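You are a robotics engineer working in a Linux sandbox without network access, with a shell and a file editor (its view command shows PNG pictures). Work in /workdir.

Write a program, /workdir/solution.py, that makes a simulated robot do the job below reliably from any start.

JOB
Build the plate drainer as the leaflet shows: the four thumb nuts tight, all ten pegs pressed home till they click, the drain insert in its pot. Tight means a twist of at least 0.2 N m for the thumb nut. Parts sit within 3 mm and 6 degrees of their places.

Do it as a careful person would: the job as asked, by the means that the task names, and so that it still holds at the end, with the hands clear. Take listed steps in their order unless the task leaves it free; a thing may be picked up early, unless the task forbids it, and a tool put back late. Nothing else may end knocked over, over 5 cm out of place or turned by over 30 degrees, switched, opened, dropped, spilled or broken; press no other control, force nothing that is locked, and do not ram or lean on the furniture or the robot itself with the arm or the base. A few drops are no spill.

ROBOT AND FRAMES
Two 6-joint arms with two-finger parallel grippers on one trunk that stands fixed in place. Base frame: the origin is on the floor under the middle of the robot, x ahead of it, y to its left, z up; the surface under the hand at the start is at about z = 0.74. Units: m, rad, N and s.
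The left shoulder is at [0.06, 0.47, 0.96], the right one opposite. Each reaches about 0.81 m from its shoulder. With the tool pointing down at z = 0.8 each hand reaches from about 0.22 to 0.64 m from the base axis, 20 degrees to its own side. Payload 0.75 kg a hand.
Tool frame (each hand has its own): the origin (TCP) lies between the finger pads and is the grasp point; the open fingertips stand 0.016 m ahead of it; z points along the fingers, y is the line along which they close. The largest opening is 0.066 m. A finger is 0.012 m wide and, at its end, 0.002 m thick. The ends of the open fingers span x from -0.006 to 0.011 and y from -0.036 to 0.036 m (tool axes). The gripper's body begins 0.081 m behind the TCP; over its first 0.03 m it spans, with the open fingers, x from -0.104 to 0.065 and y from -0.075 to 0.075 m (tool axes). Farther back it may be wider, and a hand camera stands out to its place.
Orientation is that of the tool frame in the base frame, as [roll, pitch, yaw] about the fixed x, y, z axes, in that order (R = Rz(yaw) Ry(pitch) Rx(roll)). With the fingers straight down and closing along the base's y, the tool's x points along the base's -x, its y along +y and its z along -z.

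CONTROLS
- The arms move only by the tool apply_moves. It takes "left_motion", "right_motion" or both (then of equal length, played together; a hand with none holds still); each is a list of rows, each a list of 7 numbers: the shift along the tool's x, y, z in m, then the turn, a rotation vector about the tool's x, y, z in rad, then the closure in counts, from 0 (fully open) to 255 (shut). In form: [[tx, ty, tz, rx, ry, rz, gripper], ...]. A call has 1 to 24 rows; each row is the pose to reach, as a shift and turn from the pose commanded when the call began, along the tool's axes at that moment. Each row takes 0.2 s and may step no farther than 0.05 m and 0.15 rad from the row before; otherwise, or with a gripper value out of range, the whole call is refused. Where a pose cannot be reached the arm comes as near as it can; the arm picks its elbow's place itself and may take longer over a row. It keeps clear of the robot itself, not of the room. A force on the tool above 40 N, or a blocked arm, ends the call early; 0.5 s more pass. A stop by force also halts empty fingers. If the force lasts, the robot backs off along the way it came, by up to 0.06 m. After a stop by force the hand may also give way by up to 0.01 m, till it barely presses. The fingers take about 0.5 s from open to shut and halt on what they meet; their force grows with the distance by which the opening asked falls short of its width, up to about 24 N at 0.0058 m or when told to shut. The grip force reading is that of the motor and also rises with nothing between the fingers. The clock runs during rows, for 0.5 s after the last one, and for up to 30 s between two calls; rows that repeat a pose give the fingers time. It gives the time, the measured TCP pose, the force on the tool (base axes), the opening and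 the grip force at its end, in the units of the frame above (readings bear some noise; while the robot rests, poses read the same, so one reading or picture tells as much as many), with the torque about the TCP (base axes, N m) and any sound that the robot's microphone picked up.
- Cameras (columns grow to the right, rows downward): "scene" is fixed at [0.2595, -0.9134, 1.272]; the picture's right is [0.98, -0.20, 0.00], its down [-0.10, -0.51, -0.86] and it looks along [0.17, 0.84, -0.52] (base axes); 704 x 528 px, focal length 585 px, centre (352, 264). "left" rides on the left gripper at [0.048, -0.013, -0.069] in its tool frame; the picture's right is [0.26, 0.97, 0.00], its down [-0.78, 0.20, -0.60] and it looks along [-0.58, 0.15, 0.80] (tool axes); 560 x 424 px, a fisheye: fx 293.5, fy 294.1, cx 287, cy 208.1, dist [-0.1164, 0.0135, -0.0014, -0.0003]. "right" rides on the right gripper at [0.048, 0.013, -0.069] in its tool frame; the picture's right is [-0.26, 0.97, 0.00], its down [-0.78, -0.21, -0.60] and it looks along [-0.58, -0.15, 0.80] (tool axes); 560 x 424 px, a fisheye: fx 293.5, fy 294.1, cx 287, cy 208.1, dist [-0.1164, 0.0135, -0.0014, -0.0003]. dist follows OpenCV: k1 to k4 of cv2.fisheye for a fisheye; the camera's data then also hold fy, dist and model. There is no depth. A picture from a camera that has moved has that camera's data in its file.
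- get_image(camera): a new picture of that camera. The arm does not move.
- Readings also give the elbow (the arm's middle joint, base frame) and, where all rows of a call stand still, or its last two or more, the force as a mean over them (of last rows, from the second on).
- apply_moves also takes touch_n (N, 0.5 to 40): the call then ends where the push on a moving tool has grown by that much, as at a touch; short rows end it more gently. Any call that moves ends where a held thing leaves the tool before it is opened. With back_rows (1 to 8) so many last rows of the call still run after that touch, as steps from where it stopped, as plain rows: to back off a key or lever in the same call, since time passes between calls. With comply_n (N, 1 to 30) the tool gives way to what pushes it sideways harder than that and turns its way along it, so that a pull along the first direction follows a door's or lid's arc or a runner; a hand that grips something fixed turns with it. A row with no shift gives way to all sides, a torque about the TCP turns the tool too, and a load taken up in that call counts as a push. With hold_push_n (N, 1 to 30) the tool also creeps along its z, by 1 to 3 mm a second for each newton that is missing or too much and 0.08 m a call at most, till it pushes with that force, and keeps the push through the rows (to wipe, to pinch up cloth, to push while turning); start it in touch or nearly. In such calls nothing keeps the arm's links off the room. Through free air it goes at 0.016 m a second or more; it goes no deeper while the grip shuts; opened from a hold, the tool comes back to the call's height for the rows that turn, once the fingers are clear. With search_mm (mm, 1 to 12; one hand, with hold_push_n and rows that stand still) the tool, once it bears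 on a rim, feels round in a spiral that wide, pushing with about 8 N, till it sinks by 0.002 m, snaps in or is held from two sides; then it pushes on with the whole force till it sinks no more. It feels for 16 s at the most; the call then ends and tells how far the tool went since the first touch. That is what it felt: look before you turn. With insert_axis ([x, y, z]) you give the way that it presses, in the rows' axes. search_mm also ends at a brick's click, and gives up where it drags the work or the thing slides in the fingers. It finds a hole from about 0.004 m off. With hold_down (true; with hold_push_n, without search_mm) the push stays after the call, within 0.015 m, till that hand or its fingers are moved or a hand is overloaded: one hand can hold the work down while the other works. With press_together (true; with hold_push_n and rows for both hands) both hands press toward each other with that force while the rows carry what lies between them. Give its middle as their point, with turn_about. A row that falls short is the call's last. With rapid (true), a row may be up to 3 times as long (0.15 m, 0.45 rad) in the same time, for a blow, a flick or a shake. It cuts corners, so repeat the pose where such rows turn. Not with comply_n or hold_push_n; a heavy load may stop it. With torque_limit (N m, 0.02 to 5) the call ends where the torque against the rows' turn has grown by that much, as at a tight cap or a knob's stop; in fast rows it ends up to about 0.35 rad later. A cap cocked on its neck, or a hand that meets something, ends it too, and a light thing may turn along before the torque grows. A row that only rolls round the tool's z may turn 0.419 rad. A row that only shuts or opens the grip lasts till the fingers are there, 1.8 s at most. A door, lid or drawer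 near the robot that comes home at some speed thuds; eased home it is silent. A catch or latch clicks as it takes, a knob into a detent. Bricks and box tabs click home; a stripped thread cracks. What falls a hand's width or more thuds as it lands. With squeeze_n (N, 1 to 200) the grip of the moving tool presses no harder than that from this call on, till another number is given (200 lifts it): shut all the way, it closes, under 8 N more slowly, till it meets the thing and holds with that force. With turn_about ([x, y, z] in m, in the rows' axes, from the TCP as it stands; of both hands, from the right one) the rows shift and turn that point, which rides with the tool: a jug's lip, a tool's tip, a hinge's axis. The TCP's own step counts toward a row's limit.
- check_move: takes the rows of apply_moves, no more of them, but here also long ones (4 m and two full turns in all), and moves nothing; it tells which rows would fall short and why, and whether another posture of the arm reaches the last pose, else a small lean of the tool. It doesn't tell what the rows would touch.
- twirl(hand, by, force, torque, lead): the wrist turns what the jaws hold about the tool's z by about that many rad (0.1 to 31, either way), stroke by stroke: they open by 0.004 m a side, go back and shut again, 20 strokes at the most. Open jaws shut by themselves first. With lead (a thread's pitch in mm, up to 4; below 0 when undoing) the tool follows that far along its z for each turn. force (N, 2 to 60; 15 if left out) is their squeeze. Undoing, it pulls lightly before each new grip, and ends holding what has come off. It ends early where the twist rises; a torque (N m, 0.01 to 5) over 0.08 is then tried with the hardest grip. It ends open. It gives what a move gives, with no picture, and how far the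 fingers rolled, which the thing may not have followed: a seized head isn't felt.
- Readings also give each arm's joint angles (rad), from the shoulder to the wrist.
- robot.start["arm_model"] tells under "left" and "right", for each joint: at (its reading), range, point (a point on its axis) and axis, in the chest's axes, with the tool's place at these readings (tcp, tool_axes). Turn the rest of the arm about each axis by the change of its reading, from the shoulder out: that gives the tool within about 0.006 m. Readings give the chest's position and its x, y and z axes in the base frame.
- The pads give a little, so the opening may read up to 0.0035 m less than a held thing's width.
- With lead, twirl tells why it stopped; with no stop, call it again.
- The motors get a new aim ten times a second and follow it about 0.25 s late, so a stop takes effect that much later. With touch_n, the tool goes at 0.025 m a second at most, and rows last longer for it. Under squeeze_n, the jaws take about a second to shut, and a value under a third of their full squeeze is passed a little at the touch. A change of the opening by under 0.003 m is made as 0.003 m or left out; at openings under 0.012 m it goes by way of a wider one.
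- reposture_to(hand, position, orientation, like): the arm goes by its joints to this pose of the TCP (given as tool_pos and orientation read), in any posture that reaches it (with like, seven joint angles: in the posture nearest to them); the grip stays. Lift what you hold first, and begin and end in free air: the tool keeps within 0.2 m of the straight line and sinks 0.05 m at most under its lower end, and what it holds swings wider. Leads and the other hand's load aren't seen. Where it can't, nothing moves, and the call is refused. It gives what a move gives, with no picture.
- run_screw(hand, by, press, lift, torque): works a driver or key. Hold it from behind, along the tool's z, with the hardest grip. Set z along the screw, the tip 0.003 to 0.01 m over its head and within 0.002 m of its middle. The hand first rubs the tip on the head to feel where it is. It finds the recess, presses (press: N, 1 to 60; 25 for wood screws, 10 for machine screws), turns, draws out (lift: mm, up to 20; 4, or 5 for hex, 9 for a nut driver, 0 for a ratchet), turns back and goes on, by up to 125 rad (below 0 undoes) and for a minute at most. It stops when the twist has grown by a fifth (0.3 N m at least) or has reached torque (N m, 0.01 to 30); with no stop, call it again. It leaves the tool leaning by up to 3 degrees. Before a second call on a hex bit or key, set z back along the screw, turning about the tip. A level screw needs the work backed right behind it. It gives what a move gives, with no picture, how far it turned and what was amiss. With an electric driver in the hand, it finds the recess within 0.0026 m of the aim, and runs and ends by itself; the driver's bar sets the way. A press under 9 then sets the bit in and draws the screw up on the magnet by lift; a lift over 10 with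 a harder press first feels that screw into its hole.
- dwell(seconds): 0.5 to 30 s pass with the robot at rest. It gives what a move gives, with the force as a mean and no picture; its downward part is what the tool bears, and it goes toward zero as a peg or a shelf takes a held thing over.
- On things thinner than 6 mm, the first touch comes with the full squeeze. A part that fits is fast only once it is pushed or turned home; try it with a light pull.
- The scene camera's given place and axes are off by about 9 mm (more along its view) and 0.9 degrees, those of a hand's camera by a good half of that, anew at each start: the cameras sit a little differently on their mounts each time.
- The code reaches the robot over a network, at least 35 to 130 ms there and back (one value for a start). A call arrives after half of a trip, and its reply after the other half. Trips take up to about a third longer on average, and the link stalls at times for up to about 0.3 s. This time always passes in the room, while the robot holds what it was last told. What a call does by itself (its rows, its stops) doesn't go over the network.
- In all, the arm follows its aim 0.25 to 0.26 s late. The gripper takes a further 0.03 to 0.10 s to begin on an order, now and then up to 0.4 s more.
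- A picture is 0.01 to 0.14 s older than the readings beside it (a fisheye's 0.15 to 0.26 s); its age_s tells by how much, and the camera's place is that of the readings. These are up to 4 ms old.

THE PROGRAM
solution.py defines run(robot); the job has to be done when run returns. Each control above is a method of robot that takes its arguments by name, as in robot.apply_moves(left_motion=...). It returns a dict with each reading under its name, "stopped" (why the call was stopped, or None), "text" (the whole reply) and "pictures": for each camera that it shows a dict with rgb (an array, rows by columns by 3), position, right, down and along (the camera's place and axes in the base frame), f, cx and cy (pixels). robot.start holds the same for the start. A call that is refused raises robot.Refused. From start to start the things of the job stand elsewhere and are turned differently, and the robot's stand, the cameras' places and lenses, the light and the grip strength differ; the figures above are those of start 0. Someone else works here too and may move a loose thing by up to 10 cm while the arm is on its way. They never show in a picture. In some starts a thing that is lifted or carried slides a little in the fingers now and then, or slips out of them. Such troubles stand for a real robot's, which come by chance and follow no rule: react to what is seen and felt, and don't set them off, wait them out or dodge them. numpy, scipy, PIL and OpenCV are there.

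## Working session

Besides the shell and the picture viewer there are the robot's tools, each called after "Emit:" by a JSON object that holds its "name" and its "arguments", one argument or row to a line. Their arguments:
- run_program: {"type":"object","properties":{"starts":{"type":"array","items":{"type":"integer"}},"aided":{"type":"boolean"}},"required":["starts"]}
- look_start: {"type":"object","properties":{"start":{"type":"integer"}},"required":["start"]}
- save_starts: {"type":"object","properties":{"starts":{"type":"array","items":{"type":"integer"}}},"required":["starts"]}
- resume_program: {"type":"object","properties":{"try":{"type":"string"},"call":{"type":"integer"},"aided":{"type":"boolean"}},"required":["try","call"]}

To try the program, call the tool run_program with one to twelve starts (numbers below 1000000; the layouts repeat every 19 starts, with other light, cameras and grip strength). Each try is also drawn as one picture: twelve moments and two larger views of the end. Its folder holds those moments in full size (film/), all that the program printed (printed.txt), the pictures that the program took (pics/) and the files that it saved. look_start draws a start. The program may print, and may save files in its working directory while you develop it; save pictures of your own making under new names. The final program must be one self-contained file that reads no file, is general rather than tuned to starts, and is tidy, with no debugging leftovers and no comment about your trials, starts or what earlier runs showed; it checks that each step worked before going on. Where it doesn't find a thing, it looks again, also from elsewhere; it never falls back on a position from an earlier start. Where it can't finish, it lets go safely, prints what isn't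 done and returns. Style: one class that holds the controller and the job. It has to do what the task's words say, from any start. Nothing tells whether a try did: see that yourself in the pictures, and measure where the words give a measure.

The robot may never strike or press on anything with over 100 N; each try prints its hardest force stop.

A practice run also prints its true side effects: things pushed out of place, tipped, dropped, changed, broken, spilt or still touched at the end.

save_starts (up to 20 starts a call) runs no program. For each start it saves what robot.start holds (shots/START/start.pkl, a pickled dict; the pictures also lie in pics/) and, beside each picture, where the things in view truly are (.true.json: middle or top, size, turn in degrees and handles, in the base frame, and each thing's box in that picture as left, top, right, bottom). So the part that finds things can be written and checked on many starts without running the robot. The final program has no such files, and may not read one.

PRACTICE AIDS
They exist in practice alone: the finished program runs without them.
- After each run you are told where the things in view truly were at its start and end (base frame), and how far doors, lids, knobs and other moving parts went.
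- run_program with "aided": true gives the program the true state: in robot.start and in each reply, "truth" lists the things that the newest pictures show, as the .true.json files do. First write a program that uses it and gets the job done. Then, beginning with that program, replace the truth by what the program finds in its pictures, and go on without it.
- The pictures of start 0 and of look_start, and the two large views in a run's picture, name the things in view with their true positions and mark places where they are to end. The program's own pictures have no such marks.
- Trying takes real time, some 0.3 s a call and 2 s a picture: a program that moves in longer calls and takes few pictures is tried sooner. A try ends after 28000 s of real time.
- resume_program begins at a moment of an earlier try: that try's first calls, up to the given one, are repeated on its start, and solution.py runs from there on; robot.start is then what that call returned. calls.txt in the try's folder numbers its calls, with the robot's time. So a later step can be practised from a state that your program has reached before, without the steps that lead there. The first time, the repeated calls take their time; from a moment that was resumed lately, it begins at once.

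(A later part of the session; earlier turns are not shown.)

```bash
cd /workdir && cat src/d_find.py src/e_plan.py
```

```text
# ---------------------------------------------------------------- finding things

CELL = 0.003
XS, YS = np.arange(0.15, 0.85, CELL), np.arange(-0.72, 0.72, CELL)
WARM, GREEN, COOL, PALE = (1, 0, -1), (-0.8, 1, -0.2), (-1, 0, 1), (-1, 1, 0)
DARK, BRIGHT = (-1, 0, 0), (0, 0.3, 0)

# How things stand out from above: tint, height, length, width, and the band round them.
# Under DARK, the length is that between the two stud holes.
SIGNS = {
    "pot": [(GREEN, 0.785, 0.075, 0.075, 0.030), (GREEN, 0.760, 0.060, 0.060, 0.030),
            (GREEN, 0.776, 0.065, 0.065, 0.030)],
    "peg": [(GREEN, 0.827, 0.009, 0.009, 0.008), (GREEN, 0.752, 0.011, 0.011, 0.008),
            (GREEN, 0.850, 0.009, 0.009, 0.008), (GREEN, 0.784, 0.011, 0.011, 0.008)],
    "nut": [(GREEN, 0.753, 0.018, 0.018, 0.012), (GREEN, 0.787, 0.018, 0.018, 0.012)],
    "rail": [(DARK, 0.767, 0.208, 0.006, 0.006), (DARK, 0.758, 0.208, 0.006, 0.006),
             (WARM, 0.759, 0.240, 0.030, 0.010)],
    "bearer": [(DARK, 0.757, 0.090, 0.006, 0.006), (DARK, 0.766, 0.090, 0.006, 0.006),
               (WARM, 0.755, 0.128, 0.028, 0.010)],
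    "insert": [(COOL, 0.750, 0.040, 0.040, 0.015), (COOL, 0.756, 0.100, 0.012, 0.015)],
    "board": [(BRIGHT, 0.750, 0.310, 0.200, 0.020), (PALE, 0.750, 0.310, 0.200, 0.020)],
}


def top_view(views, mix, height):
    """The tint of a level plane as all views together show it, and where it is shown."""
    total, weights = np.zeros((2, len(XS), len(YS)), np.float32)
    for view in views:
        x, y, z = view.camera[:3, 3]
        rows, columns = np.abs(XS - x) < 0.42, np.abs(YS - y) < 0.42
        image, shown = flatten(view, tint(view, mix), height, XS[rows], YS[columns])
        ranges = (XS[rows, None] - x) ** 2 + (YS[columns] - y) ** 2 + (z - height) ** 2
        weight = shown * (z - height) ** 2 / ranges ** 2 * (ranges < 0.25)
        total[np.ix_(rows, columns)] += weight * image
        weights[np.ix_(rows, columns)] += weight
    return total / (weights + 1e-3), weights > 0.5


def patches(image, shown, length, width, band, count):
    """Places and headings of the plain oblongs that stand out most on all their sides."""
    best, headings = np.zeros((2,) + image.shape)
    span = int((np.hypot(length, width) / 2 + 2 * band) / CELL)
    steps = np.arange(-span, span + 1)
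    layers = np.dstack([shown, image * shown, image ** 2 * shown])
    for yaw in np.arange(0, np.pi, 0.016 / length) if length > width else [0.0]:
        inner = box_kernel(length, width, yaw, CELL, span)
        area, inside, square = np.moveaxis(under(layers, inner / inner.sum()), -1, 0)
        inside, square = inside / (area + 1e-4), square / (area + 1e-4)
        drops = []
        for turn, sides in ((0, (length + 2 * band, width)), (np.pi / 2, (length, width + 2 * band))):
            flanks = box_kernel(*sides, yaw, CELL, span) - inner
            ahead = steps[:, None] * np.cos(yaw + turn) + steps * np.sin(yaw + turn) > 0
            for flank in (flanks * ahead, flanks * ~ahead):
                seen, total = np.moveaxis(under(layers[..., :2], flank / flank.sum()), -1, 0)
                drops.append((inside * seen - total) / (seen + 0.05))
        score = np.average(np.sort(drops, 0), 0, (3, 3, 1, 0)) * np.clip(2 * area - 0.4, 0, 1)
        if length > width:
            score /= 1 + 8 * np.sqrt(np.abs(square - inside ** 2))
        headings[score > best] = yaw
        np.maximum(best, score, out=best)
    found = []
    while len(found) < count and best.max() > 0.01:
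        i, j = np.unravel_index(best.argmax(), best.shape)
        yaw = headings[i, j]
        found.append((XS[i], YS[j], yaw))
        along = (XS[:, None] - XS[i]) * np.cos(yaw) + (YS - YS[j]) * np.sin(yaw)
        across = (YS - YS[j]) * np.cos(yaw) - (XS[:, None] - XS[i]) * np.sin(yaw)
        best[(np.abs(along) < 0.6 * length + 0.005) & (np.abs(across) < 0.6 * width + 0.005)] = 0
    return found


def likely_places(views, count, mix, height, length, width, band):
    image, shown = top_view(views, mix, height)
    if not shown.any():
        return []
    if mix is DARK:
        holes = np.array(patches(image, shown, width, width, band, 80)).reshape(-1, 3)
        return [(*(one + other)[:2] / 2, heading(one - other)) for index, one in enumerate(holes)
                for other in holes[:index] if abs(size(one - other) - length) < 0.0045][:count + 25]
    if mix not in (PALE, BRIGHT):
        image = np.maximum(image, np.median(image[shown]))
    return patches(image, shown, length, width, band, count + 8)


def postures(kind, x, y, yaw, height):
    """The ways in which a part may lie at a place, the usual one first."""
    facing = rot(UP * yaw)
    if kind in ("bearer", "rail"):
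        return [frame((x, y, height), facing @ rot((roll, pitch, 0))) @ shift(z=-0.008)
                for roll, pitch in [(0, 0), (0, 0.1), (0, -0.1), (0.4, 0), (-0.4, 0)]] + [
            frame((x, y, height), facing @ rot((side * np.pi / 2, 0, 0))) for side in (1, -1)]
    if kind == "board":
        return [frame((x, y, TABLE + 0.005), facing)]
    if kind == "insert" and height > 0.753:
        return [frame((x, y, 0.758), facing @ rot(UP * end) @ rot((0, 1.75, 0))) for end in (0, np.pi)]
    if kind == "pot" and 0.77 < height < 0.78:
        return [frame((x, y, height), rot(UP * a) @ rot((0, np.pi / 2, 0))) for a in np.arange(0, 6.2, np.pi / 8)]
    if kind == "peg" and height < 0.8:
        return [frame((x, y, height), rot(UP * a) @ rot((0, np.pi / 2 + slope, 0))) @ shift(z=-0.034)
                for slope in (0, -0.45 if height > 0.77 else 0.4) for a in np.arange(0, 6.2, np.pi / 12)]
    seen_at = {"insert": -0.048, "peg": 0.034, "nut": 0.002, "pot": height - 0.785}[kind]
    tilts = {"nut": [(0.7, 8), (np.pi / 2, 16), (np.pi, 1)], "peg": []}.get(kind, [(0.25, 8)])
    return [frame((x, y, height + 0.004 * (tilt > 1)), rot(tilt * np.array([np.cos(a), np.sin(a), 0])))
            @ shift(z=-seen_at) for tilt, count in [(0, 1)] + tilts for a in np.arange(count) * 2 * np.pi / count]


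def views_of(views, point, count):
    """The views that show a point from nearest."""
    shown = []
    for view in views:
        seen = carry(inverse(view.camera), point)
        cover = sample(view.cover, pixels(view.lens, seen)[None, None], 9.0)[0, 0]
        if seen[2] > 0 and cover < point[2] + 0.02:
            shown.append(view)
    return sorted(shown, key=lambda view: size(view.camera[:3, 3] - point))[:count]


def best_posture(kind, guesses, views):
    """The best fit from several guesses. Lying level is preferred where it fits about as well."""
    def attempt(guess, level, reaches):
        tilt = 0.002 if kind == "board" else 0.01 if level else 0.1 if kind in ("rail", "peg") else 0.2
        doubt = [0.008, 0.008, 0.0004 if kind == "board" else 0.005, tilt, tilt, 0.1 + tilt]
        result = fit(SHAPES[kind], guess, views, doubt, (24, 14, 8, 4) if kind == "pot" else reaches)
        return result.score - 0.04 * (not level), level, result

    trials = [attempt(guesses[0], True, (9, 5, 4))] if lean(guesses[0]) < 0.01 else []
    for guess in guesses * (kind != "board"):
        merit = max((trial[0] for trial in trials), default=0)
        if merit > 0.76 or (len(trials) == 2 and merit < 0.12 and lean(guesses[0]) < 0.01):
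            break
        trials.append(attempt(guess, False, (9, 5, 4)))
    for merit, level, result in sorted(trials, key=lambda trial: -trial[0])[:4]:
        if 0.2 < merit and max(trial[0] for trial in trials) < 0.7:
            trials.append(attempt(result.pose, level, (18, 10, 6, 4)))
    return max(trials, key=lambda trial: trial[0])[2]


def overlaps(thing, point):
    """Whether a point is too near to a thing to be the middle of another."""
    along = np.clip(carry(inverse(thing.pose), point)[0], *np.array([-1, 1]) * SKINS[thing.kind][:, 0].max())
    return size(point - carry(thing.pose, [along * (thing.kind not in ROUND), 0, 0])) < 0.013


def discover(kind, count, views, known, ground, enough):
    """Up to so many new things of a kind that fit well enough, given those that are known and the ground."""
    def open_ground(place):
        return ground[cells(np.array(place))] < TABLE + 0.04

    def is_new(result):
        x, y, _ = place = result.pose[:3, 3]
        if kind == "board":
            return 0.3 < x < 0.68 and abs(y) > 0.15 and all(y * other.pose[1, 3] < 0 for other in found)
        return (result.count > 20 and underside(kind, result.pose) > TABLE - 0.006 and open_ground(place)
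                and not any(overlaps(other, place) for other in known + found if other.kind in HOLDS))

    found, doubtful = [], []
    for sign in SIGNS[kind]:
        for view in views:
            cover_up(view, known + found, 0.1)
        for x, y, yaw in likely_places(views, count, *sign):
            if not open_ground((x, y)):
                continue
            near = views_of(views, np.array([x, y, sign[1]]), 5)
            result = best_posture(kind, postures(kind, x, y, yaw, sign[1]), near)
            if result.score > (0.45 if kind == "peg" else 0.56 if kind in ROUND else 0.66) and is_new(result):
                found.append(Record(kind=kind, pose=result.pose, seat=None))
                if len(found) == count:
                    return found
            else:
                doubtful.append(result)
    for result in sorted(doubtful, key=lambda result: -result.score):
        if len(found) < count and result.score > enough and is_new(result):
            found.append(Record(kind=kind, pose=result.pose, seat=None))
    return found


def table_bounds(views, middle):
    """How far ahead the wooden top begins, and the line on which the leaflet stands at its back."""
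    warmth = top_view(views, WARM, TABLE)[0]
    rises, xs = warmth[4:] - warmth[:-4], XS[2:-2]
    edge = xs[np.argmax(np.median(rises[:, np.abs(YS - middle) < 0.3], 1) * (xs < 0.42))]
    behind = np.abs(xs - edge - 0.4) < 0.05
    sides = middle + np.linspace(-0.15, 0.15, 6)
    feet = [xs[np.argmin(np.median(rises[:, np.abs(YS - y) < 0.03], 1) * behind)] for y in sides]
    slope, start = siegelslopes(feet, sides)
    return edge, slope, start


# ---------------------------------------------------------------- planning

GRID = 0.002
GRID_X, GRID_Y = np.meshgrid(np.arange(0, 1, GRID), np.arange(-0.8, 0.8, GRID), indexing="ij")
FINGERS = np.vstack([skin([part], 0.003 if part.look else 0.009) for part in finger_shape(1e-6)])
BODY = skin([piece(block(0.066, 0.15, 0.026, (-0.007, 0, -0.09))),
             piece(block(0.071, 0.05, 0.041, (-0.0755, 0, -0.1145))),
             piece(block(0.039, 0.05, 0.021, (0.0455, 0, -0.0815))),
             piece(block(0.078, 0.07, 0.127, (-0.003, 0, -0.1665)))], 0.015)

# Where each kind may be held: width between the pads, roll and height of the grip on the part,
# how far out on the fingers it may lie, tilts of the hand (below zero the camera is low),
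# shifts along a bar, and whether the part can be seated from there.
TILTS = (0, 0.26, -0.26, 0.52, -0.52, -0.75)
STEEP = tuple(side * tilt for tilt in (0.66, 0.85, 1.1, 1.35, 1.6, 1.9, 2.2) for side in (1, -1))
BAR_HOLDS = [(0.017, roll, 0.006, (0.010, 0.013), TILTS, (0, 0.02, -0.02), False) for roll in (np.pi / 2, -np.pi / 2)]
HOLDS = {
    "bearer": [(0.026, 0, 0.002, (0.010, 0.013), TILTS, (0, 0.02, -0.02), True)] + BAR_HOLDS,
    "rail": [(0.028, 0, 0.002, (0.009, 0.013), TILTS, (0, 0.025, -0.025), True)] + BAR_HOLDS,
    "nut": [(0.0256, 0, 0.002, (0.0105, 0.013), (0,), (0,), True),
            (0.0256, 0, 0.002, (0.0105, 0.013), TILTS[1:5] + STEEP, (0,), False),
            (0.0256, 0, 0.001, (0.013, 0.0155), (2.35, -2.35, 2.55, -2.55, np.pi), (0,), False)],
    "peg": [(0.0116, 0, 0.031, (0.003, 0.013), TILTS[:5] + (-0.68,), (0,), True),
            (0.0116, 0, 0.031, (0.013, 0.0145), (-0.87, -0.97, -1.08), (0,), False),
            *[(0.01, 0, height, (0.0125,), (-1.3, -1.57, -1.85), (0,), False) for height in (0.01, -0.02)]],
    "pot": [(0.056, 0, 0.028, (0.0,), TILTS, (0,), True), (0.056, 0, 0.01, (0.0,), STEEP[2:], (0,), False)],
    "insert": [(0.015, 0, 0.042, (0.008, 0.013), TILTS + (-0.95,), (0,), True)]
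    + [(0.007, 0, height, (0.01,), STEEP[2:], (0,), False) for height in (-0.02, 0.005)],
}

# Per kind: the lean from which it falls back upright, and the level patch that it needs.
FOOTING = {"bearer": (0.87, 0.14, 0.038), "rail": (0.87, 0.25, 0.04), "nut": (0.9, 0.022, 0.022),
           "peg": (0.0, 0.11, 0.025), "pot": (0.3, 0.07, 0.07), "insert": (0.3, 0.062, 0.062)}


def cells(points):
    return (np.clip((points[..., 0] / GRID + 0.5).astype(int), 0, GRID_X.shape[0] - 1),
            np.clip(((points[..., 1] + 0.8) / GRID + 0.5).astype(int), 0, GRID_X.shape[1] - 1))


def disc(radius):
    return cv2.getStructuringElement(cv2.MORPH_ELLIPSE, (2 * round(radius / GRID) + 1,) * 2)


def relief(ground, things):
    """The height of everything on the table, as it is and with margins round it."""
    heights = ground.copy()
    for thing in things:
        points = carry(thing.pose, SKINS[thing.kind])
        np.maximum.at(heights, cells(points), points[:, 2])
    heights = cv2.morphologyEx(heights, cv2.MORPH_CLOSE, np.ones((3, 3)))
    return Record(heights=heights, tight=cv2.dilate(heights, disc(0.002)),
                  easy=cv2.dilate(heights, disc(0.006)), wide=cv2.dilate(heights, disc(0.016)))


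def lenient(land, give):
    """A relief with next to no margins, whose low ledges count as so much lower."""
    ledges = np.where(land.heights < TABLE + 0.02, np.maximum(land.heights - give, TABLE), land.tight)
    return Record(tight=ledges, easy=land.tight, wide=land.easy - 0.005)


def clearance(heights, poses, points):
    """For each pose, how high its lowest point stays over the relief."""
    world = points @ poses[:, :3, :3].transpose(0, 2, 1) + poses[:, None, :3, 3]
    return (world[..., 2] - heights[cells(world)]).min(1)


def fingers(opening):
    return FINGERS + np.outer(np.sign(FINGERS[:, 1]), (0, opening / 2, 0))


def wrist_strain(stretch, uprightness):
    """The cost of a long reach and of a leaning hand."""
    cost = (np.maximum(stretch - 0.53, 0) / 0.035) ** 2 + 400 * np.maximum(stretch - 0.584, 0) + 3 * (1 - uprightness)
    return np.where((stretch < 0.595) & (stretch > 0.15) & (uprightness > 0.44), cost, np.inf)


def strain(arm, poses):
    """The cost of holding each tool pose: infinite out of reach, and high where something went wrong."""
    joints, stretch = backward(inverse(arm.root) @ poses)
    _, shoulder, elbow, forearm, wrist, roll = (joints - arm.offsets).T
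    cost = (wrist_strain(stretch, -poses[:, 2, 2]) + (np.maximum(0.6 - wrist, 0) / 0.25) ** 2
            + 0.5 * forearm ** 2 + 0.03 * roll ** 2)
    for setback in arm.setbacks:
        cost += 4 * (np.abs((poses - setback) * (1, 1, 1, 10)).max((1, 2)) < 0.2)
    return np.where((shoulder < 1.15) & (elbow < 2.9) & (np.abs(forearm) < 2) & (wrist > 0.25)
                    & (wrist < 2.05) & (np.abs(roll) < 2.8), cost, np.inf)


def cheapest(arm, poses, opening, land, extra=0.0):
    """The cost and the index of the best tool pose that is in reach and touches nothing."""
    cost = strain(arm, poses) + extra
    points = fingers(opening)
    best = (np.inf, 0)
    for index in np.argsort(cost):
        if not cost[index] < best[0]:
            break
        pose = poses[index:index + 1]
        if clearance(land.wide, pose, BODY)[0] > 0.008 and clearance(land.tight, pose, points)[0] > 0:
            best = min(best, (cost[index] + 1.5 * (clearance(land.easy, pose, points)[0] < 0.001), index))
    return best


def grips(kind):
    """The tool poses, in a part's frame, in which the hand may hold it."""
    for width, roll, height, depths, tilts, shifts, seats in HOLDS[kind]:
        for tilt, depth, along, spare in product(tilts, depths, shifts, (0.018, 0.01)):
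            tool = (spin(x=roll) @ shift(along, 0, height) @ spin(y=tilt) @ frame(axes=DOWN)
                    @ shift(0 if kind == "nut" and seats else -0.004, 0, -depth))
            yield Record(tool=tool, width=width, opening=min(width + spare, 0.066), seats=seats,
                         tilt=tilt, family=(roll, tilt, height),
                         cost=(depth > depths[0]) * 0.7 + (spare < 0.018) * 0.7 + abs(along) * 25 + (tilt > 0) * 0.3
                         + (kind == "peg") * 8 * max(-tilt - 0.52, 0))


def turnings(kind):
    """The turns about a part's own axis that leave it the same."""
    return np.array([spin(z=yaw) for yaw in np.arange(0, 6.28, np.pi / 12 if kind in ROUND else np.pi)])


GRIPS = {kind: list(grips(kind)) for kind in HOLDS}
TURNINGS = {kind: turnings(kind) for kind in HOLDS}


def ways(arms, kind, pose, land, choice, cramped=False):
    """For each arm and each family of the chosen grips, the cheapest way to hold a part at a pose.

    The hand may come at a low part leaning sideways, and in a cramped place with one finger
    right at its flank: the pads turn and centre it as they shut.
    """
    slants = (0, 0.14, -0.14, 0.28, -0.28) if kind in ("bearer", "rail", "nut") else (0,)
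    slacks = np.array(list(product(slants, (0, 1, -1) if cramped else (0,))))
    leans = np.array([shift(z=0.01) @ spin(x=slant) @ shift(z=-0.01) for slant, _ in slacks])
    turned, best = TURNINGS[kind], {}
    for arm in arms:
        for grip in choice(arm):
            key = (arm.name, grip.family)
            if key in best and best[key].cost <= grip.cost + best[key].strain:
                continue
            leans[:, 1, 3] = 0.01 * np.sin(slacks[:, 0]) + slacks[:, 1] * (
                (grip.opening - grip.width) / 2 + (0.001 if kind == "peg" else -0.001))
            tools = ((turned @ grip.tool)[:, None] @ leans).reshape(-1, 4, 4)
            cost, index = cheapest(arm, pose @ tools, grip.opening, land, np.tile(np.abs(slacks) @ (8, 1), len(turned)))
            if cost + grip.cost < (best[key].cost if key in best else np.inf):
                best[key] = Record(arm=arm, grip=grip, tool=tools[index], cost=cost + grip.cost,
                                   strain=strain(arm, pose @ tools[index:index + 1])[0],
                                   held=inverse(turned[index // len(slacks)] @ grip.tool))
    return sorted(best.values(), key=lambda way: way.cost)


def endings(arms, kind, goal, land):
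    """Per arm, the grips with which a part can be seated at a goal, each with the cost of that added.

    A peg may also be taken steeply by its cap, and then be swivelled into one of those grips.
    """
    found = {arm.name: [] for arm in arms}
    for arm, grip in product(arms, GRIPS[kind]):
        if grip.seats:
            cost = cheapest(arm, goal @ TURNINGS[kind] @ grip.tool, grip.width + 0.008, land)[0]
        else:
            swivels = kind == "peg" and grip.tilt > -1.2
            cost = min((other.cost + 3 for other in found[arm.name] if swivels), default=np.inf)
        if cost < np.inf:
            found[arm.name].append(Record(**{**vars(grip), "cost": grip.cost + 1.5 * cost}))
    return {name: sorted(some, key=lambda grip: grip.cost) for name, some in found.items()}


def route(arm, goal, land, points):
    """A way to a tool pose, straight in the joints and lifted as far as the relief asks."""
    start, end = backward(inverse(arm.root) @ np.array([arm.pose, goal]))[0]
    trial = forward(np.linspace(start, end, 12))
    rows = sum(max(size(step[:3]) / 0.04, size(step[3:]) / 0.13) for step in map(gap, trial, trial[1:]))
    count = int(rows) + 1
    poses = arm.root @ forward(np.linspace(start, end, 3 * count + 1))
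    need = poses[:, 2, 3] + np.maximum(0.018 - clearance(land.wide, poses, points), 0)
    need = maximum_filter1d(need, 5)
    poses[:, 2, 3] = np.minimum(np.maximum.accumulate(need), np.maximum.accumulate(need[::-1])[::-1])
    for pose in poses:
        wrist = pose[:3, 3] - HAND * pose[:3, 2] - arm.root[:3, 3]
        room = np.sqrt(max(0.597 ** 2 - wrist[2] ** 2, 0.01))
        pose[:2, 3] -= wrist[:2] * max(1 - room / size(wrist[:2]), 0)
    return [*poses[::3], goal]


def level_spots(land, allowed, length, width, yaw):
    """Well spread places where a patch of this size lies level: x, y, height, and how cramped each is."""
    heights = np.where(allowed, land.heights, 9.0).astype(np.float32)[::2, ::2]
    span = int(np.hypot(length, width) / (4 * GRID)) + 1
    patch = disc(length / 4) if length == width else (box_kernel(length, width, yaw, 2 * GRID, span) > 0.5)
    top, bottom = (extreme(heights, patch.astype(np.uint8)) for extreme in (cv2.dilate, cv2.erode))
    level = (top - bottom < 0.0025) & (top < TABLE + 0.045)
    margin = np.minimum(cv2.distanceTransform(level.astype(np.uint8), cv2.DIST_L2, 3) * 2 * GRID, 0.05)
    blocks = margin[:245, :399].reshape(35, 7, 57, 7).transpose(0, 2, 1, 3).reshape(35, 57, 49)
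    rows, columns = np.nonzero(blocks.max(-1) > 0)
    inner = blocks.argmax(-1)[rows, columns]
    i, j = 7 * rows + inner // 7, 7 * columns + inner % 7
    return np.c_[GRID_X[2 * i, 2 * j], GRID_Y[2 * i, 2 * j], top[i, j], 3 * (1 - margin[i, j] / 0.05) ** 2]


def rough_strain(arm, spots, tools):
    """For each spot and each tool pose relative to it, the part of the strain that needs no joints."""
    wrists = tools[:, :3, 3] - HAND * tools[:, :3, 2] - arm.root[:3, 3]
    return wrist_strain(size(spots[:, None, :3] + wrists), -tools[:, 2, 2])


def attitudes(thing):
    """How a part may be put down: its axes when let go and once it has settled, and a cost."""
    axes, axis = thing.pose[:3, :3], thing.pose[:3, 2]
    tilt = np.arccos(np.clip(axis[2], -1, 1))
    righting = unit(np.cross(axis, UP))
    upright = rot(righting * tilt) @ axes
    limit = FOOTING[thing.kind][0]
    found = [(rot(righting * (tilt - left)) @ axes, upright, 5 * left)
             for left in (0, limit / 2, limit) if limit > 0 and left < tilt + 0.01]
    if thing.kind in ("peg", "pot") and tilt > 0.9:
        level = rot(righting * (tilt - np.pi / 2)) @ axes
        return found + [(level, level, 0.0), (axes, level, 1.0)]
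    if thing.kind == "nut" and tilt > 2.2:
        found += [(edgewise, edgewise, 0.0) for edgewise in (spin(x=np.pi / 2) @ TURNINGS["nut"][::2])[:, :3, :3]]
    return found + [(axes, axes, 0.0)] * bool(tilt > limit)


def staging(arms, thing, takes, ends, land, allowed):
    """Ways to put a part down elsewhere, the most promising first.

    They are ranked by how well the grips that are to follow could then take it.
    """
    kind, plans = thing.kind, []
    for axes, settled, handicap in attitudes(thing):
        lying = lean(settled) > 0.1
        length, width = (0.13, 0.06) if lying and kind in ("pot", "insert") else FOOTING[kind][1:]
        axis = settled[:, 2] if lying and kind in ROUND else settled[:, 0]
        follow = {arm.name: [grip for grip in ends[arm.name] if grip.opening > grip.width + 0.012 or kind == "pot"]
                  for arm in arms}
        if lying and kind != "peg":
            follow = {arm.name: [grip for grip in GRIPS[kind] if grip.cost < 0.5 and abs(grip.tilt) < 1.15]
                      for arm in arms}
            handicap += 12
        spots = None
        for yaw in np.arange(0, 6.28, np.pi / 8):
            if spots is None or length > width:
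                spots = level_spots(land, allowed, length, width, heading(axis) + yaw)
            released, rested = (resting(kind, (0, 0), rot(UP * yaw) @ some, 0) for some in (axes, settled))
            put = np.array([rough_strain(take.arm, spots, (released @ inverse(take.held))[None])[:, 0] + take.cost
                            for take in takes])
            then = np.full(len(spots), 30.0)
            for arm in arms:
                families = {grip.family: grip for grip in follow[arm.name][::-1]}
                for grip in families.values():
                    tools = rested @ TURNINGS[kind][::2 if kind in ROUND else 1] @ grip.tool
                    tools = tools[np.abs(tools[:, 2, 1]) < 0.3]
                    if len(tools):
                        then = np.minimum(then, rough_strain(arm, spots, tools).min(1) + grip.cost)
            total = put + then + handicap + spots[:, 3] + 3 * size(spots[:, :2] - thing.pose[:2, 3])
            for index in np.argsort(total, None)[:150]:
                take, spot = np.unravel_index(index, total.shape)
                if total[take, spot] < np.inf:
                    there = shift(*spots[spot, :3])
                    plans.append(Record(rank=total[take, spot], take=takes[take], released=there @ released,
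                                        rested=there @ rested, direct=handicap < 12,
                                        cost=total[take, spot] - put[take, spot] - then[spot] + takes[take].cost))
    return sorted(plans, key=lambda plan: plan.rank)
```

```bash
cd /workdir && sed -n 1,380p src/f_job.py
```

```text
# ---------------------------------------------------------------- the job

# The left hand's poses for the survey: x, y, z, yaw and tilt in degrees. The right mirrors them.
SURVEY = [(0.27, 0.15, 1.03, 0, 0), (0.40, 0.15, 1.00, 0, 0), (0.50, 0.15, 0.92, -20, 15),
          (0.42, 0.15, 0.90, -75, 25), (0.42, 0.19, 0.93, -140, 10), (0.42, 0.36, 0.97, -70, 10),
          (0.56, 0.40, 1.00, 0, 10), (0.56, 0.30, 0.98, 60, 0), (0.47, 0.15, 0.93, 80, -15),
          (0.47, 0.17, 0.93, 130, -28), (0.36, 0.30, 0.93, 20, 0), (0.42, 0.42, 1.02, 0, 0),
          (0.28, 0.40, 1.03, 0, 0)]
COUNTS = {"pot": 1, "peg": 10, "nut": 4, "rail": 2, "bearer": 2, "insert": 1, "board": 2}

# How far each joint stays from its aim while its angle falls, rests or rises: of itself,
# and per metre of the lever on which the hand's weight pulls at it.
LAG = np.array([[2.4, 0.7, 6.2, 2.0, 4.0, 3.3], [0, -2.8, -0.5, 0, 0.2, 0],
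                [-2.6, -6.4, -7.2, -2.0, -3.6, -3.8]]) / 1000
SAG = np.array([[0, shoulder, 0.021, 0.075, 0.06, 0] for shoulder in (0.091, 0.057, 0.022)])
STIFFNESS = np.array([100.0, 250.0, 230.0, 40.0, 130.0, 10.0])
DEAD = np.array([1.0, 1.2, 2.0, 3.0, 3.0, 3.0]) / 1000
ROLL_LIMIT = 2.85

# Where a part is tried on its seat, each time after a fresh look: outward from the shoulder, and across.
# A bar is tried along its length, away from the camera, since that is where a picture leaves most doubt.
PECKS = np.array([(0, 0), (0, 0), (-0.7, 0), (0.7, 0), (0, 0.7), (0, -0.7), (0, 0), (-1.4, 0), (1.4, 0),
                  (0, 1.4), (0, -1.4), (-2.2, 0), (2.2, 0), (0, 0)]) / 1000
BAR_PECKS = np.outer([-0.4, -0.4, -1.5, 0.7, -0.4, -2.7, -1.5, -3.9, 1.8, -0.4, -2.7, -5.1, -3.9, 0.7, 3], (0.001, 0))


def seats():
    """Where each part goes on the base, in the leaflet's order, and how deep it sinks to get there."""
    def seat(name, kind, u, v, z, depth, yaw=0.0):
        return Record(name=name, kind=kind, pose=shift(u, v, z) @ spin(z=yaw), depth=depth)

    (left, far), (right, near) = STUDS[0], STUDS[3]
    middle, rows = (left + right) / 2, (("far", far), ("near", near))
    sides = (("right", right), ("left", left))
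    return ([seat(f"{side} bearer", "bearer", u, 0, 0.014, 0.042, np.pi / 2) for side, u in sides]
            + [seat(f"{row} rail", "rail", middle, v, 0.031, 0.026) for row, v in rows]
            + [seat(f"{row} {side} nut", "nut", u, v, 0.047, 0.008) for side, u in sides for row, v in rows]
            + [seat(f"peg {number} of the {row} row", "peg", middle + u, v, 0.069, 0.0135)
               for row, v in rows for number, u in enumerate(PEG_HOLES, 1)]
            + [seat("pot", "pot", RING, 0, 0.046, 0.011), seat("insert", "insert", RING, 0, 0.059, 0.077)])


def raised(pose, height):
    return shift(z=height) @ pose


def between(start, goals, step, turn):
    """Evenly spaced poses along straight lines through the goals."""
    path = []
    for goal in goals:
        whole = gap(start, goal)
        count = int(max(size(whole[:3]) / step, size(whole[3:]) / turn)) + 1
        path += [nudged(start, whole * (index + 1) / count) for index in range(count)]
        start = goal
    return path


def eased(start, path):
    """A path with a gentle start and a gentle end."""
    path = [nudged(start, gap(start, path[0]) * 0.35)] + path
    return path[:-1] + [nudged(path[-2], gap(*path[-2:]) * share) for share in (0.6, 0.88, 1)]


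def hand_tilt(in_hand):
    """How far the hand is tilted against the axis of a part that lies so in it."""
    return np.arctan2(in_hand[0, 2], -in_hand[2, 2])


def outside_base(pose, points):
    """How far points lie outside the footprint of a base that stands at a pose."""
    return (np.abs(carry(inverse(pose), points)[..., :2]) - (0.1675, 0.085)).max(-1)


class DrainerJob:
    """Controls both arms and builds the drainer."""

    def __init__(self, robot):
        self.robot = robot
        self.arms = [Record(name=name, side=side, shoulder=shift(0.06, side * 0.47, 0.96),
                            root=shift(0.06, side * 0.47, 0.96), offsets=np.zeros(6), mount=None,
                            learned=np.zeros((3, 6)), opening=0.066, held=None, in_step=False, setbacks=[])
                     for name, side in (("left", 1), ("right", -1))]
        self.things, self.open_seats = [], seats()
        self.base = self.place = self.edge = self.allowed = None
        self.ground = np.full(GRID_X.shape, TABLE + 0.13)
        self.heard = ""
        self.read(robot.start)
        for arm in self.arms:
            arm.command = arm.reading

    # ------------------------------------------------------------ moving

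    def read(self, reply):
        self.heard += str(reply.get("heard", ""))
        for arm in self.arms:
            axes = Rotation.from_euler("xyz", reply[arm.name + "_orientation"]).as_matrix()
            arm.reading = frame(reply[arm.name + "_tool_pos"], axes)
            arm.joints = backward(inverse(arm.shoulder) @ arm.reading)[0][0]
            arm.pose = arm.root @ forward(arm.joints + arm.offsets)[0]
            arm.width = reply[arm.name + "_grip_width"]
            arm.twist = -np.dot(reply[arm.name + "_ft_torque"], arm.pose[:3, 2])
            if arm.held:
                arm.held.pose = arm.pose @ arm.in_hand
        return reply

    def reposture(self, arm, pose):
        """Goes to a pose by the joints, after which the commanded pose is known exactly."""
        joints = backward(inverse(arm.root) @ pose)[0][0] - arm.offsets
        command = arm.shoulder @ forward(joints - self.lag(arm, joints, np.ones(6, int)))[0]
        with suppress(self.robot.Refused):
            self.read(self.robot.reposture_to(
                hand=arm.name, position=command[:3, 3].tolist(),
                orientation=Rotation.from_matrix(command[:3, :3]).as_euler("xyz").tolist()))
            arm.command, arm.in_step = command, True

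    def play(self, rows, **options):
        """Plays rows of six numbers per arm. Tells whether they all ran.

        Here and below, an InterruptedError names a part that is no longer where it was thought to be.
        """
        motions = {}
        for arm, steps in rows:
            counts = round(255 * (1 - arm.opening / 0.066))
            motions[arm.name + "_motion"] = [[*map(float, step), counts] for step in steps]
        reply = self.read(self.robot.apply_moves(**motions, **options))
        done = not reply["stopped"] and "short by" not in reply["text"]
        for arm, steps in rows:
            arm.command = arm.command @ twist(steps[-1]) if done else arm.reading
        for arm in self.arms:
            arm.in_step &= done
            if arm.held and arm.width < arm.hold.width - 0.0055:
                thing, arm.held = arm.held, None
                raise InterruptedError(thing)
        return done

    def send(self, plans):
        """Takes each arm through its commanded poses, in as many calls as that needs."""
        paths = [(arm, between(arm.command, commands, 0.049, 0.148)) for arm, commands in plans]
        count = max(len(path) for _, path in paths)
        paths = [(arm, path + path[-1:] * (count - len(path))) for arm, path in paths]
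        return all(self.play([(arm, [gap(np.eye(4), inverse(arm.command) @ pose)
                                     for pose in path[first:first + 20]]) for arm, path in paths])
                   for first in range(0, count, 20))

    @staticmethod
    def lag(arm, joints, way):
        """How far the joints will stay from their aims, each falling (0), resting (1) or rising (2)."""
        levers = -leverage(joints, shift(z=-0.1))[2]
        return (LAG + arm.learned + SAG * levers)[way, np.arange(6)]

    def learn(self, arm, gain):
        """Takes over a share of the lag that was not foreseen in a move through free air."""
        aim = backward(inverse(arm.shoulder) @ arm.command)[0][0]
        error = np.clip(arm.joints - aim - self.lag(arm, arm.joints, arm.way), -0.006, 0.006)
        arm.learned[arm.way, np.arange(6)] += gain * error * (arm.way != 1)
        arm.learned[1] = (arm.learned[0] + arm.learned[2]) / 2

    def steer(self, arm, poses, push=0.0):
        """The commands that make a soft arm pass through true poses and end with a downward push."""
        passed, arm.way, aims = arm.joints, np.ones(6, int), []
        for joints in backward(inverse(arm.root) @ np.array(poses))[0] - arm.offsets:
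            moved = np.abs(joints - passed) > DEAD
            arm.way = np.where(moved, np.where(joints > passed, 2, 0), arm.way)
            passed = np.where(moved, joints, passed)
            aims.append(joints - self.lag(arm, joints, arm.way))
        if push:
            aims[-1] = aims[-1] - push * leverage(joints, np.eye(4))[2] / STIFFNESS
        return list(arm.shoulder @ forward(aims))

    def move(self, arm, goals, step=0.01, push=0.0, wait=1):
        """Moves the tool along straight lines. Tells whether nothing stopped it or held it up."""
        path = between(arm.pose, goals, step, 0.135)
        commands = self.steer(arm, eased(arm.pose, path) if step > 0.02 else path, push)
        return self.send([(arm, commands + commands[-1:] * wait)]) and abs(arm.pose[2, 3] - path[-1][2, 3]) < 0.008

    def jog(self, arm, turn, rows=1, brace=0.0):
        """Turns some joints by so much. Friction holds the others, which may be braced for a push."""
        arm.way = 1 + np.sign(turn).astype(int)
        steps = arm.joints + np.outer(np.r_[1:rows + 1, rows] / rows, turn)
        steps[-2:] -= brace * (turn == 0) * leverage(arm.joints, arm.in_hand)[2] / STIFFNESS
        return self.send([(arm, list(arm.shoulder @ forward(steps - self.lag(arm, steps[-1], arm.way))))])

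    def bow(self, arm, depth, brace=0.0):
        """Lowers or raises the held part by the shoulder alone, which keeps closest to its line."""
        shoulder = -depth / leverage(arm.joints, arm.in_hand)[2, 1]
        return self.jog(arm, np.eye(6)[1] * shoulder, int(abs(depth) / 0.005) + 1, brace)

    def move_both(self, paths):
        plans = [(arm, self.steer(arm, path)) for arm, path in zip(self.arms, paths)]
        return self.send([(arm, commands + commands[-1:]) for arm, commands in plans])

    def settle(self, arm, goal, within):
        """Moves to a pose in free air, and corrects what is left over along each axis."""
        for _ in range(3):
            if not self.move(arm, [goal]):
                return False
            self.learn(arm, 0.2)
            if size(gap(arm.pose, goal)[:3] / within) < 1:
                break
        return True

    def fall_in_step(self, arm):
        """After a stop, the commanded pose is in doubt till the arm has been sent somewhere by its joints."""
        if not arm.in_step:
            self.reposture(arm, arm.pose)

    def grip(self, arm, opening):
        """Sets the fingers, with the arm at ease where it is."""
        arm.opening = min(opening, 0.066)
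        return self.send([(arm, self.steer(arm, [arm.pose]))]) and self.fingers_there(arm)

    def fingers_there(self, arm):
        if arm.opening and abs(arm.width - arm.opening) > 0.004:
            return self.play([(arm, [np.zeros(6)])])
        return True

    def land(self, without=None):
        return relief(self.ground, [thing for thing in self.things if thing is not without])

    def travel(self, arm, goal):
        """Goes to a tool pose over everything on the way, once the other arm has made room."""
        other = self.arms[arm is self.arms[0]]
        if size(other.pose[:2, 3] - other.root[:2, 3]) > 0.3:
            self.park(other)
        return self.cross(arm, goal)

    def cross(self, arm, goal):
        self.fall_in_step(arm)
        points = [BODY, fingers(max(arm.width, arm.opening))[::3]]
        if arm.held:
            points.append(carry(arm.in_hand, SKINS[arm.held.kind][::5]))
        return self.move(arm, route(arm, goal, self.land(arm.held), np.vstack(points)), step=0.044)

    def park(self, arm):
        self.cross(arm, frame((0.29, arm.side * 0.42, 1.02), pointing(0)))

    # ------------------------------------------------------------ seeing

    def picture(self, arm):
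        picture = self.robot.get_image(camera=arm.name)["pictures"][arm.name]
        rgb = cv2.GaussianBlur(picture["rgb"].astype(np.float32), (0, 0), 0.7)
        lens = {key: picture[key] for key in ("f", "fy", "cx", "cy", "dist")}
        rows, columns = np.indices(rgb.shape[:2])
        inside = np.hypot(columns - lens["cx"], rows - lens["cy"]) < 0.945 * lens["f"]
        blank = np.where(np.pad(inside[2:-2, 2:-2], 2), -9, 9).astype(np.float32)
        given = frame(picture["position"], squared([picture[key] for key in ("right", "down", "along")]))
        return Record(arm=arm, lens=lens, rgb=rgb, blank=blank, given=given, reading=arm.reading, width=arm.width)

    @staticmethod
    def register(view):
        """Works out where a view's camera truly was, and what the fingers hide in it."""
        arm = view.arm
        view.joints = backward(inverse(arm.shoulder) @ view.given @ inverse(arm.given_mount))[0][0]
        view.camera = arm.root @ forward(view.joints + arm.offsets)[0] @ arm.mount
        view.hand = view.blank.copy()
        for part in finger_shape(view.width):
            paint(view.hand, view.lens, inverse(arm.mount), part, 9, 3)
        view.cover = view.hand
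        return view

    def look(self, arm):
        return self.register(self.picture(arm))

    def survey(self, swerve):
        """Pictures of the whole table from both hands."""
        def pose(arm, x, y, z, yaw, tilt):
            return frame((x, arm.side * y, z), pointing(arm.side * np.radians(yaw + swerve), np.radians(tilt)))

        for arm in self.arms[::-1]:
            self.reposture(arm, pose(arm, *SURVEY[0]))
        views = []
        for stop in SURVEY:
            self.move_both([between(arm.pose, [pose(arm, *stop)], 0.04, 0.135) for arm in self.arms])
            views += [self.picture(arm) for arm in self.arms]
        return views

    def calibrate(self, views):
        """Finds the base, and the errors of both arms and their cameras from how they see it."""
        for arm in self.arms:
            own = [view for view in views if view.arm is arm]
            given = np.mean([inverse(view.reading) @ view.given for view in own], 0)
            arm.given_mount = frame(given[:3, 3], squared(given[:3, :3].T))
            arm.fingers = find_fingers(own, arm.given_mount)
            arm.mount = inverse(arm.fingers) @ arm.given_mount
        base, near = None, [view for view in views if abs(view.reading[1, 3]) < 0.38]
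        wide, narrow = ([0.015] * 3 + [0.05] * 3, (20, 12, 6, 4)), ([0.004] * 3 + [0.015] * 3, (10, 6, 4))
        for manner, enough in ((wide, 0.68), (wide, 0.64), (narrow, 0.6)):
            sightings = []
            for view in map(self.register, near):
                if base is None:
                    guesses = spot_base(view, frame((0.52, 0, TABLE), rot(-UP * np.pi / 2)), 0.14, 0.4)
                else:
                    guesses = [shift(x, y) @ base for x, y in AROUND * 0.018 * (manner is wide)]
                result = best_fit(SHAPES["base"], guesses, [view], *manner, enough=enough + 0.05 * (manner is wide))
                if result.score > enough and result.count > 120:
                    sightings.append((view, result))
            if not sightings:
                return
            base = self.adjust(sightings)
        for view in views:
            self.register(view)
        if all(sum(view.arm is arm for view, _ in sightings) > 2 for arm in self.arms):
            self.base = Record(kind="base", pose=base, seat=None)

    def adjust(self, sightings):
        """Fits joint offsets, camera mounts and shoulder places so that all sightings of the base agree."""
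        middle = np.median([result.pose for _, result in sightings], 0)
        start = frame((*middle[:2, 3], TABLE), rot(UP * heading(middle[:, 0])))
        doubt = np.r_[0.02, 0.012, 0.015, 0.05, 0.04, 0.05, [0.006] * 3, [0.008] * 3, [0.003] * 6]
        weights = []
        for view, result in sightings:
            swing = lever(result.pose[:3, 3] - view.camera[:3, 3]) * ([0.0004] * 3 + [0.0015] * 3)
            weights.append(np.linalg.cholesky(np.linalg.inv(np.linalg.inv(result.info) + swing @ swing.T)).T)

        def misfit(values):
            base, misses = nudged(start, np.r_[values[36:38], 0, 0, 0, values[38]]), []
            for arm, own in zip(self.arms, values[:36].reshape(2, 18)):
                arm.offsets, arm.root = own[:6], arm.shoulder @ twist(own[12:])
                arm.mount = inverse(twist(own[6:12])) @ arm.given_mount
                misses += [own / doubt, gap(twist(own[6:12]), arm.fingers) / [7e-4, 7e-4, 1e-3, 3e-3, 4e-3, 3e-3]]
            tools = forward([view.joints + view.arm.offsets for view, _ in sightings])
            for (view, result), tool, weight in zip(sightings, tools, weights):
                camera = view.arm.root @ tool @ view.arm.mount
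                misses.append(weight @ gap(result.pose, view.camera @ inverse(camera) @ base))
            return np.concatenate(misses)

        values = np.concatenate([np.r_[arm.offsets, gap(np.eye(4), arm.fingers), np.zeros(6)]
                                 for arm in self.arms] + [np.zeros(3)])
        for loss in ("soft_l1", "cauchy"):
            values = least_squares(misfit, values, x_scale=0.01, loss=loss, f_scale=1.5, ftol=1e-4).x
        misfit(values)
        return nudged(start, np.r_[values[36:38], 0, 0, 0, values[38]])

    def take_stock(self, views):
        """Finds the parts, and chooses the place to work at."""
        self.things = [self.base]
        self.map_table(views)
        for kind, count in COUNTS.items():
            self.things += discover(kind, count, views, self.things, self.ground, 0.4)
        self.map_table(views)
        self.place = self.work_place()

    def map_table(self, views):
        """Maps the table with what stands fixed on and about it."""
        pegs = [thing.pose[:3, 3] for thing in self.of_kind("peg")]
        middle = np.median(pegs, 0)[1] + 0.305 if pegs else self.base.pose[1, 3]
        self.edge, slope, foot = table_bounds(views, middle)
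        ahead, aside = GRID_X - self.edge, GRID_Y - middle
        leaflet = np.clip(1.9 * (GRID_X - foot - slope * GRID_Y + 0.003), 0, 0.26) * (np.abs(aside) < 0.225)
        basket = 0.09 * ((ahead > 0.28) & (aside < -0.437) | (ahead > 0.355) & (aside < -0.412))
        stand = 0.1 * (GRID_X < 0.195)
        holders = np.zeros(GRID_X.shape)
        for x, y, _ in pegs:
            holders[(np.abs(GRID_X - x) < 0.013) & (np.abs(GRID_Y - y) < 0.024)] = 0.034
        self.ground = TABLE + np.maximum.reduce([leaflet, basket, stand, holders])
        self.allowed = (ahead > 0.015) & (ahead < 0.45) & (np.abs(aside) < 0.58) & (self.ground == TABLE)

    def of_kind(self, kind):
        return [thing for thing in self.things if thing.kind == kind]

    def loose(self):
        """The parts that are not yet fitted and can be put anywhere."""
        return [thing for thing in self.things if thing.kind in HOLDS and thing.kind != "peg" and not thing.seat]

    def cover_others(self, view, thing):
        cover_up(view, [other for other in self.things if other is not thing and other.kind != "board"])

    def fit_base(self, guesses, views):
        """The best fit of the base from rough guesses, each with the fitted parts moved along."""
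        best = Record(score=0.0, pose=self.base.pose)
        for pose in guesses:
            for _ in range(3):
                moved = pose @ inverse(self.base.pose)
                things = [Record(kind=thing.kind, pose=moved @ thing.pose if thing.seat else thing.pose)
                          for thing in self.things if thing.kind in HOLDS]
                for view in views:
                    cover_up(view, things)
                result = fit(SHAPES["base"], pose, views, [0.01, 0.01, 0.002, 0.01, 0.01, 0.05], (24, 12, 6, 4))
```

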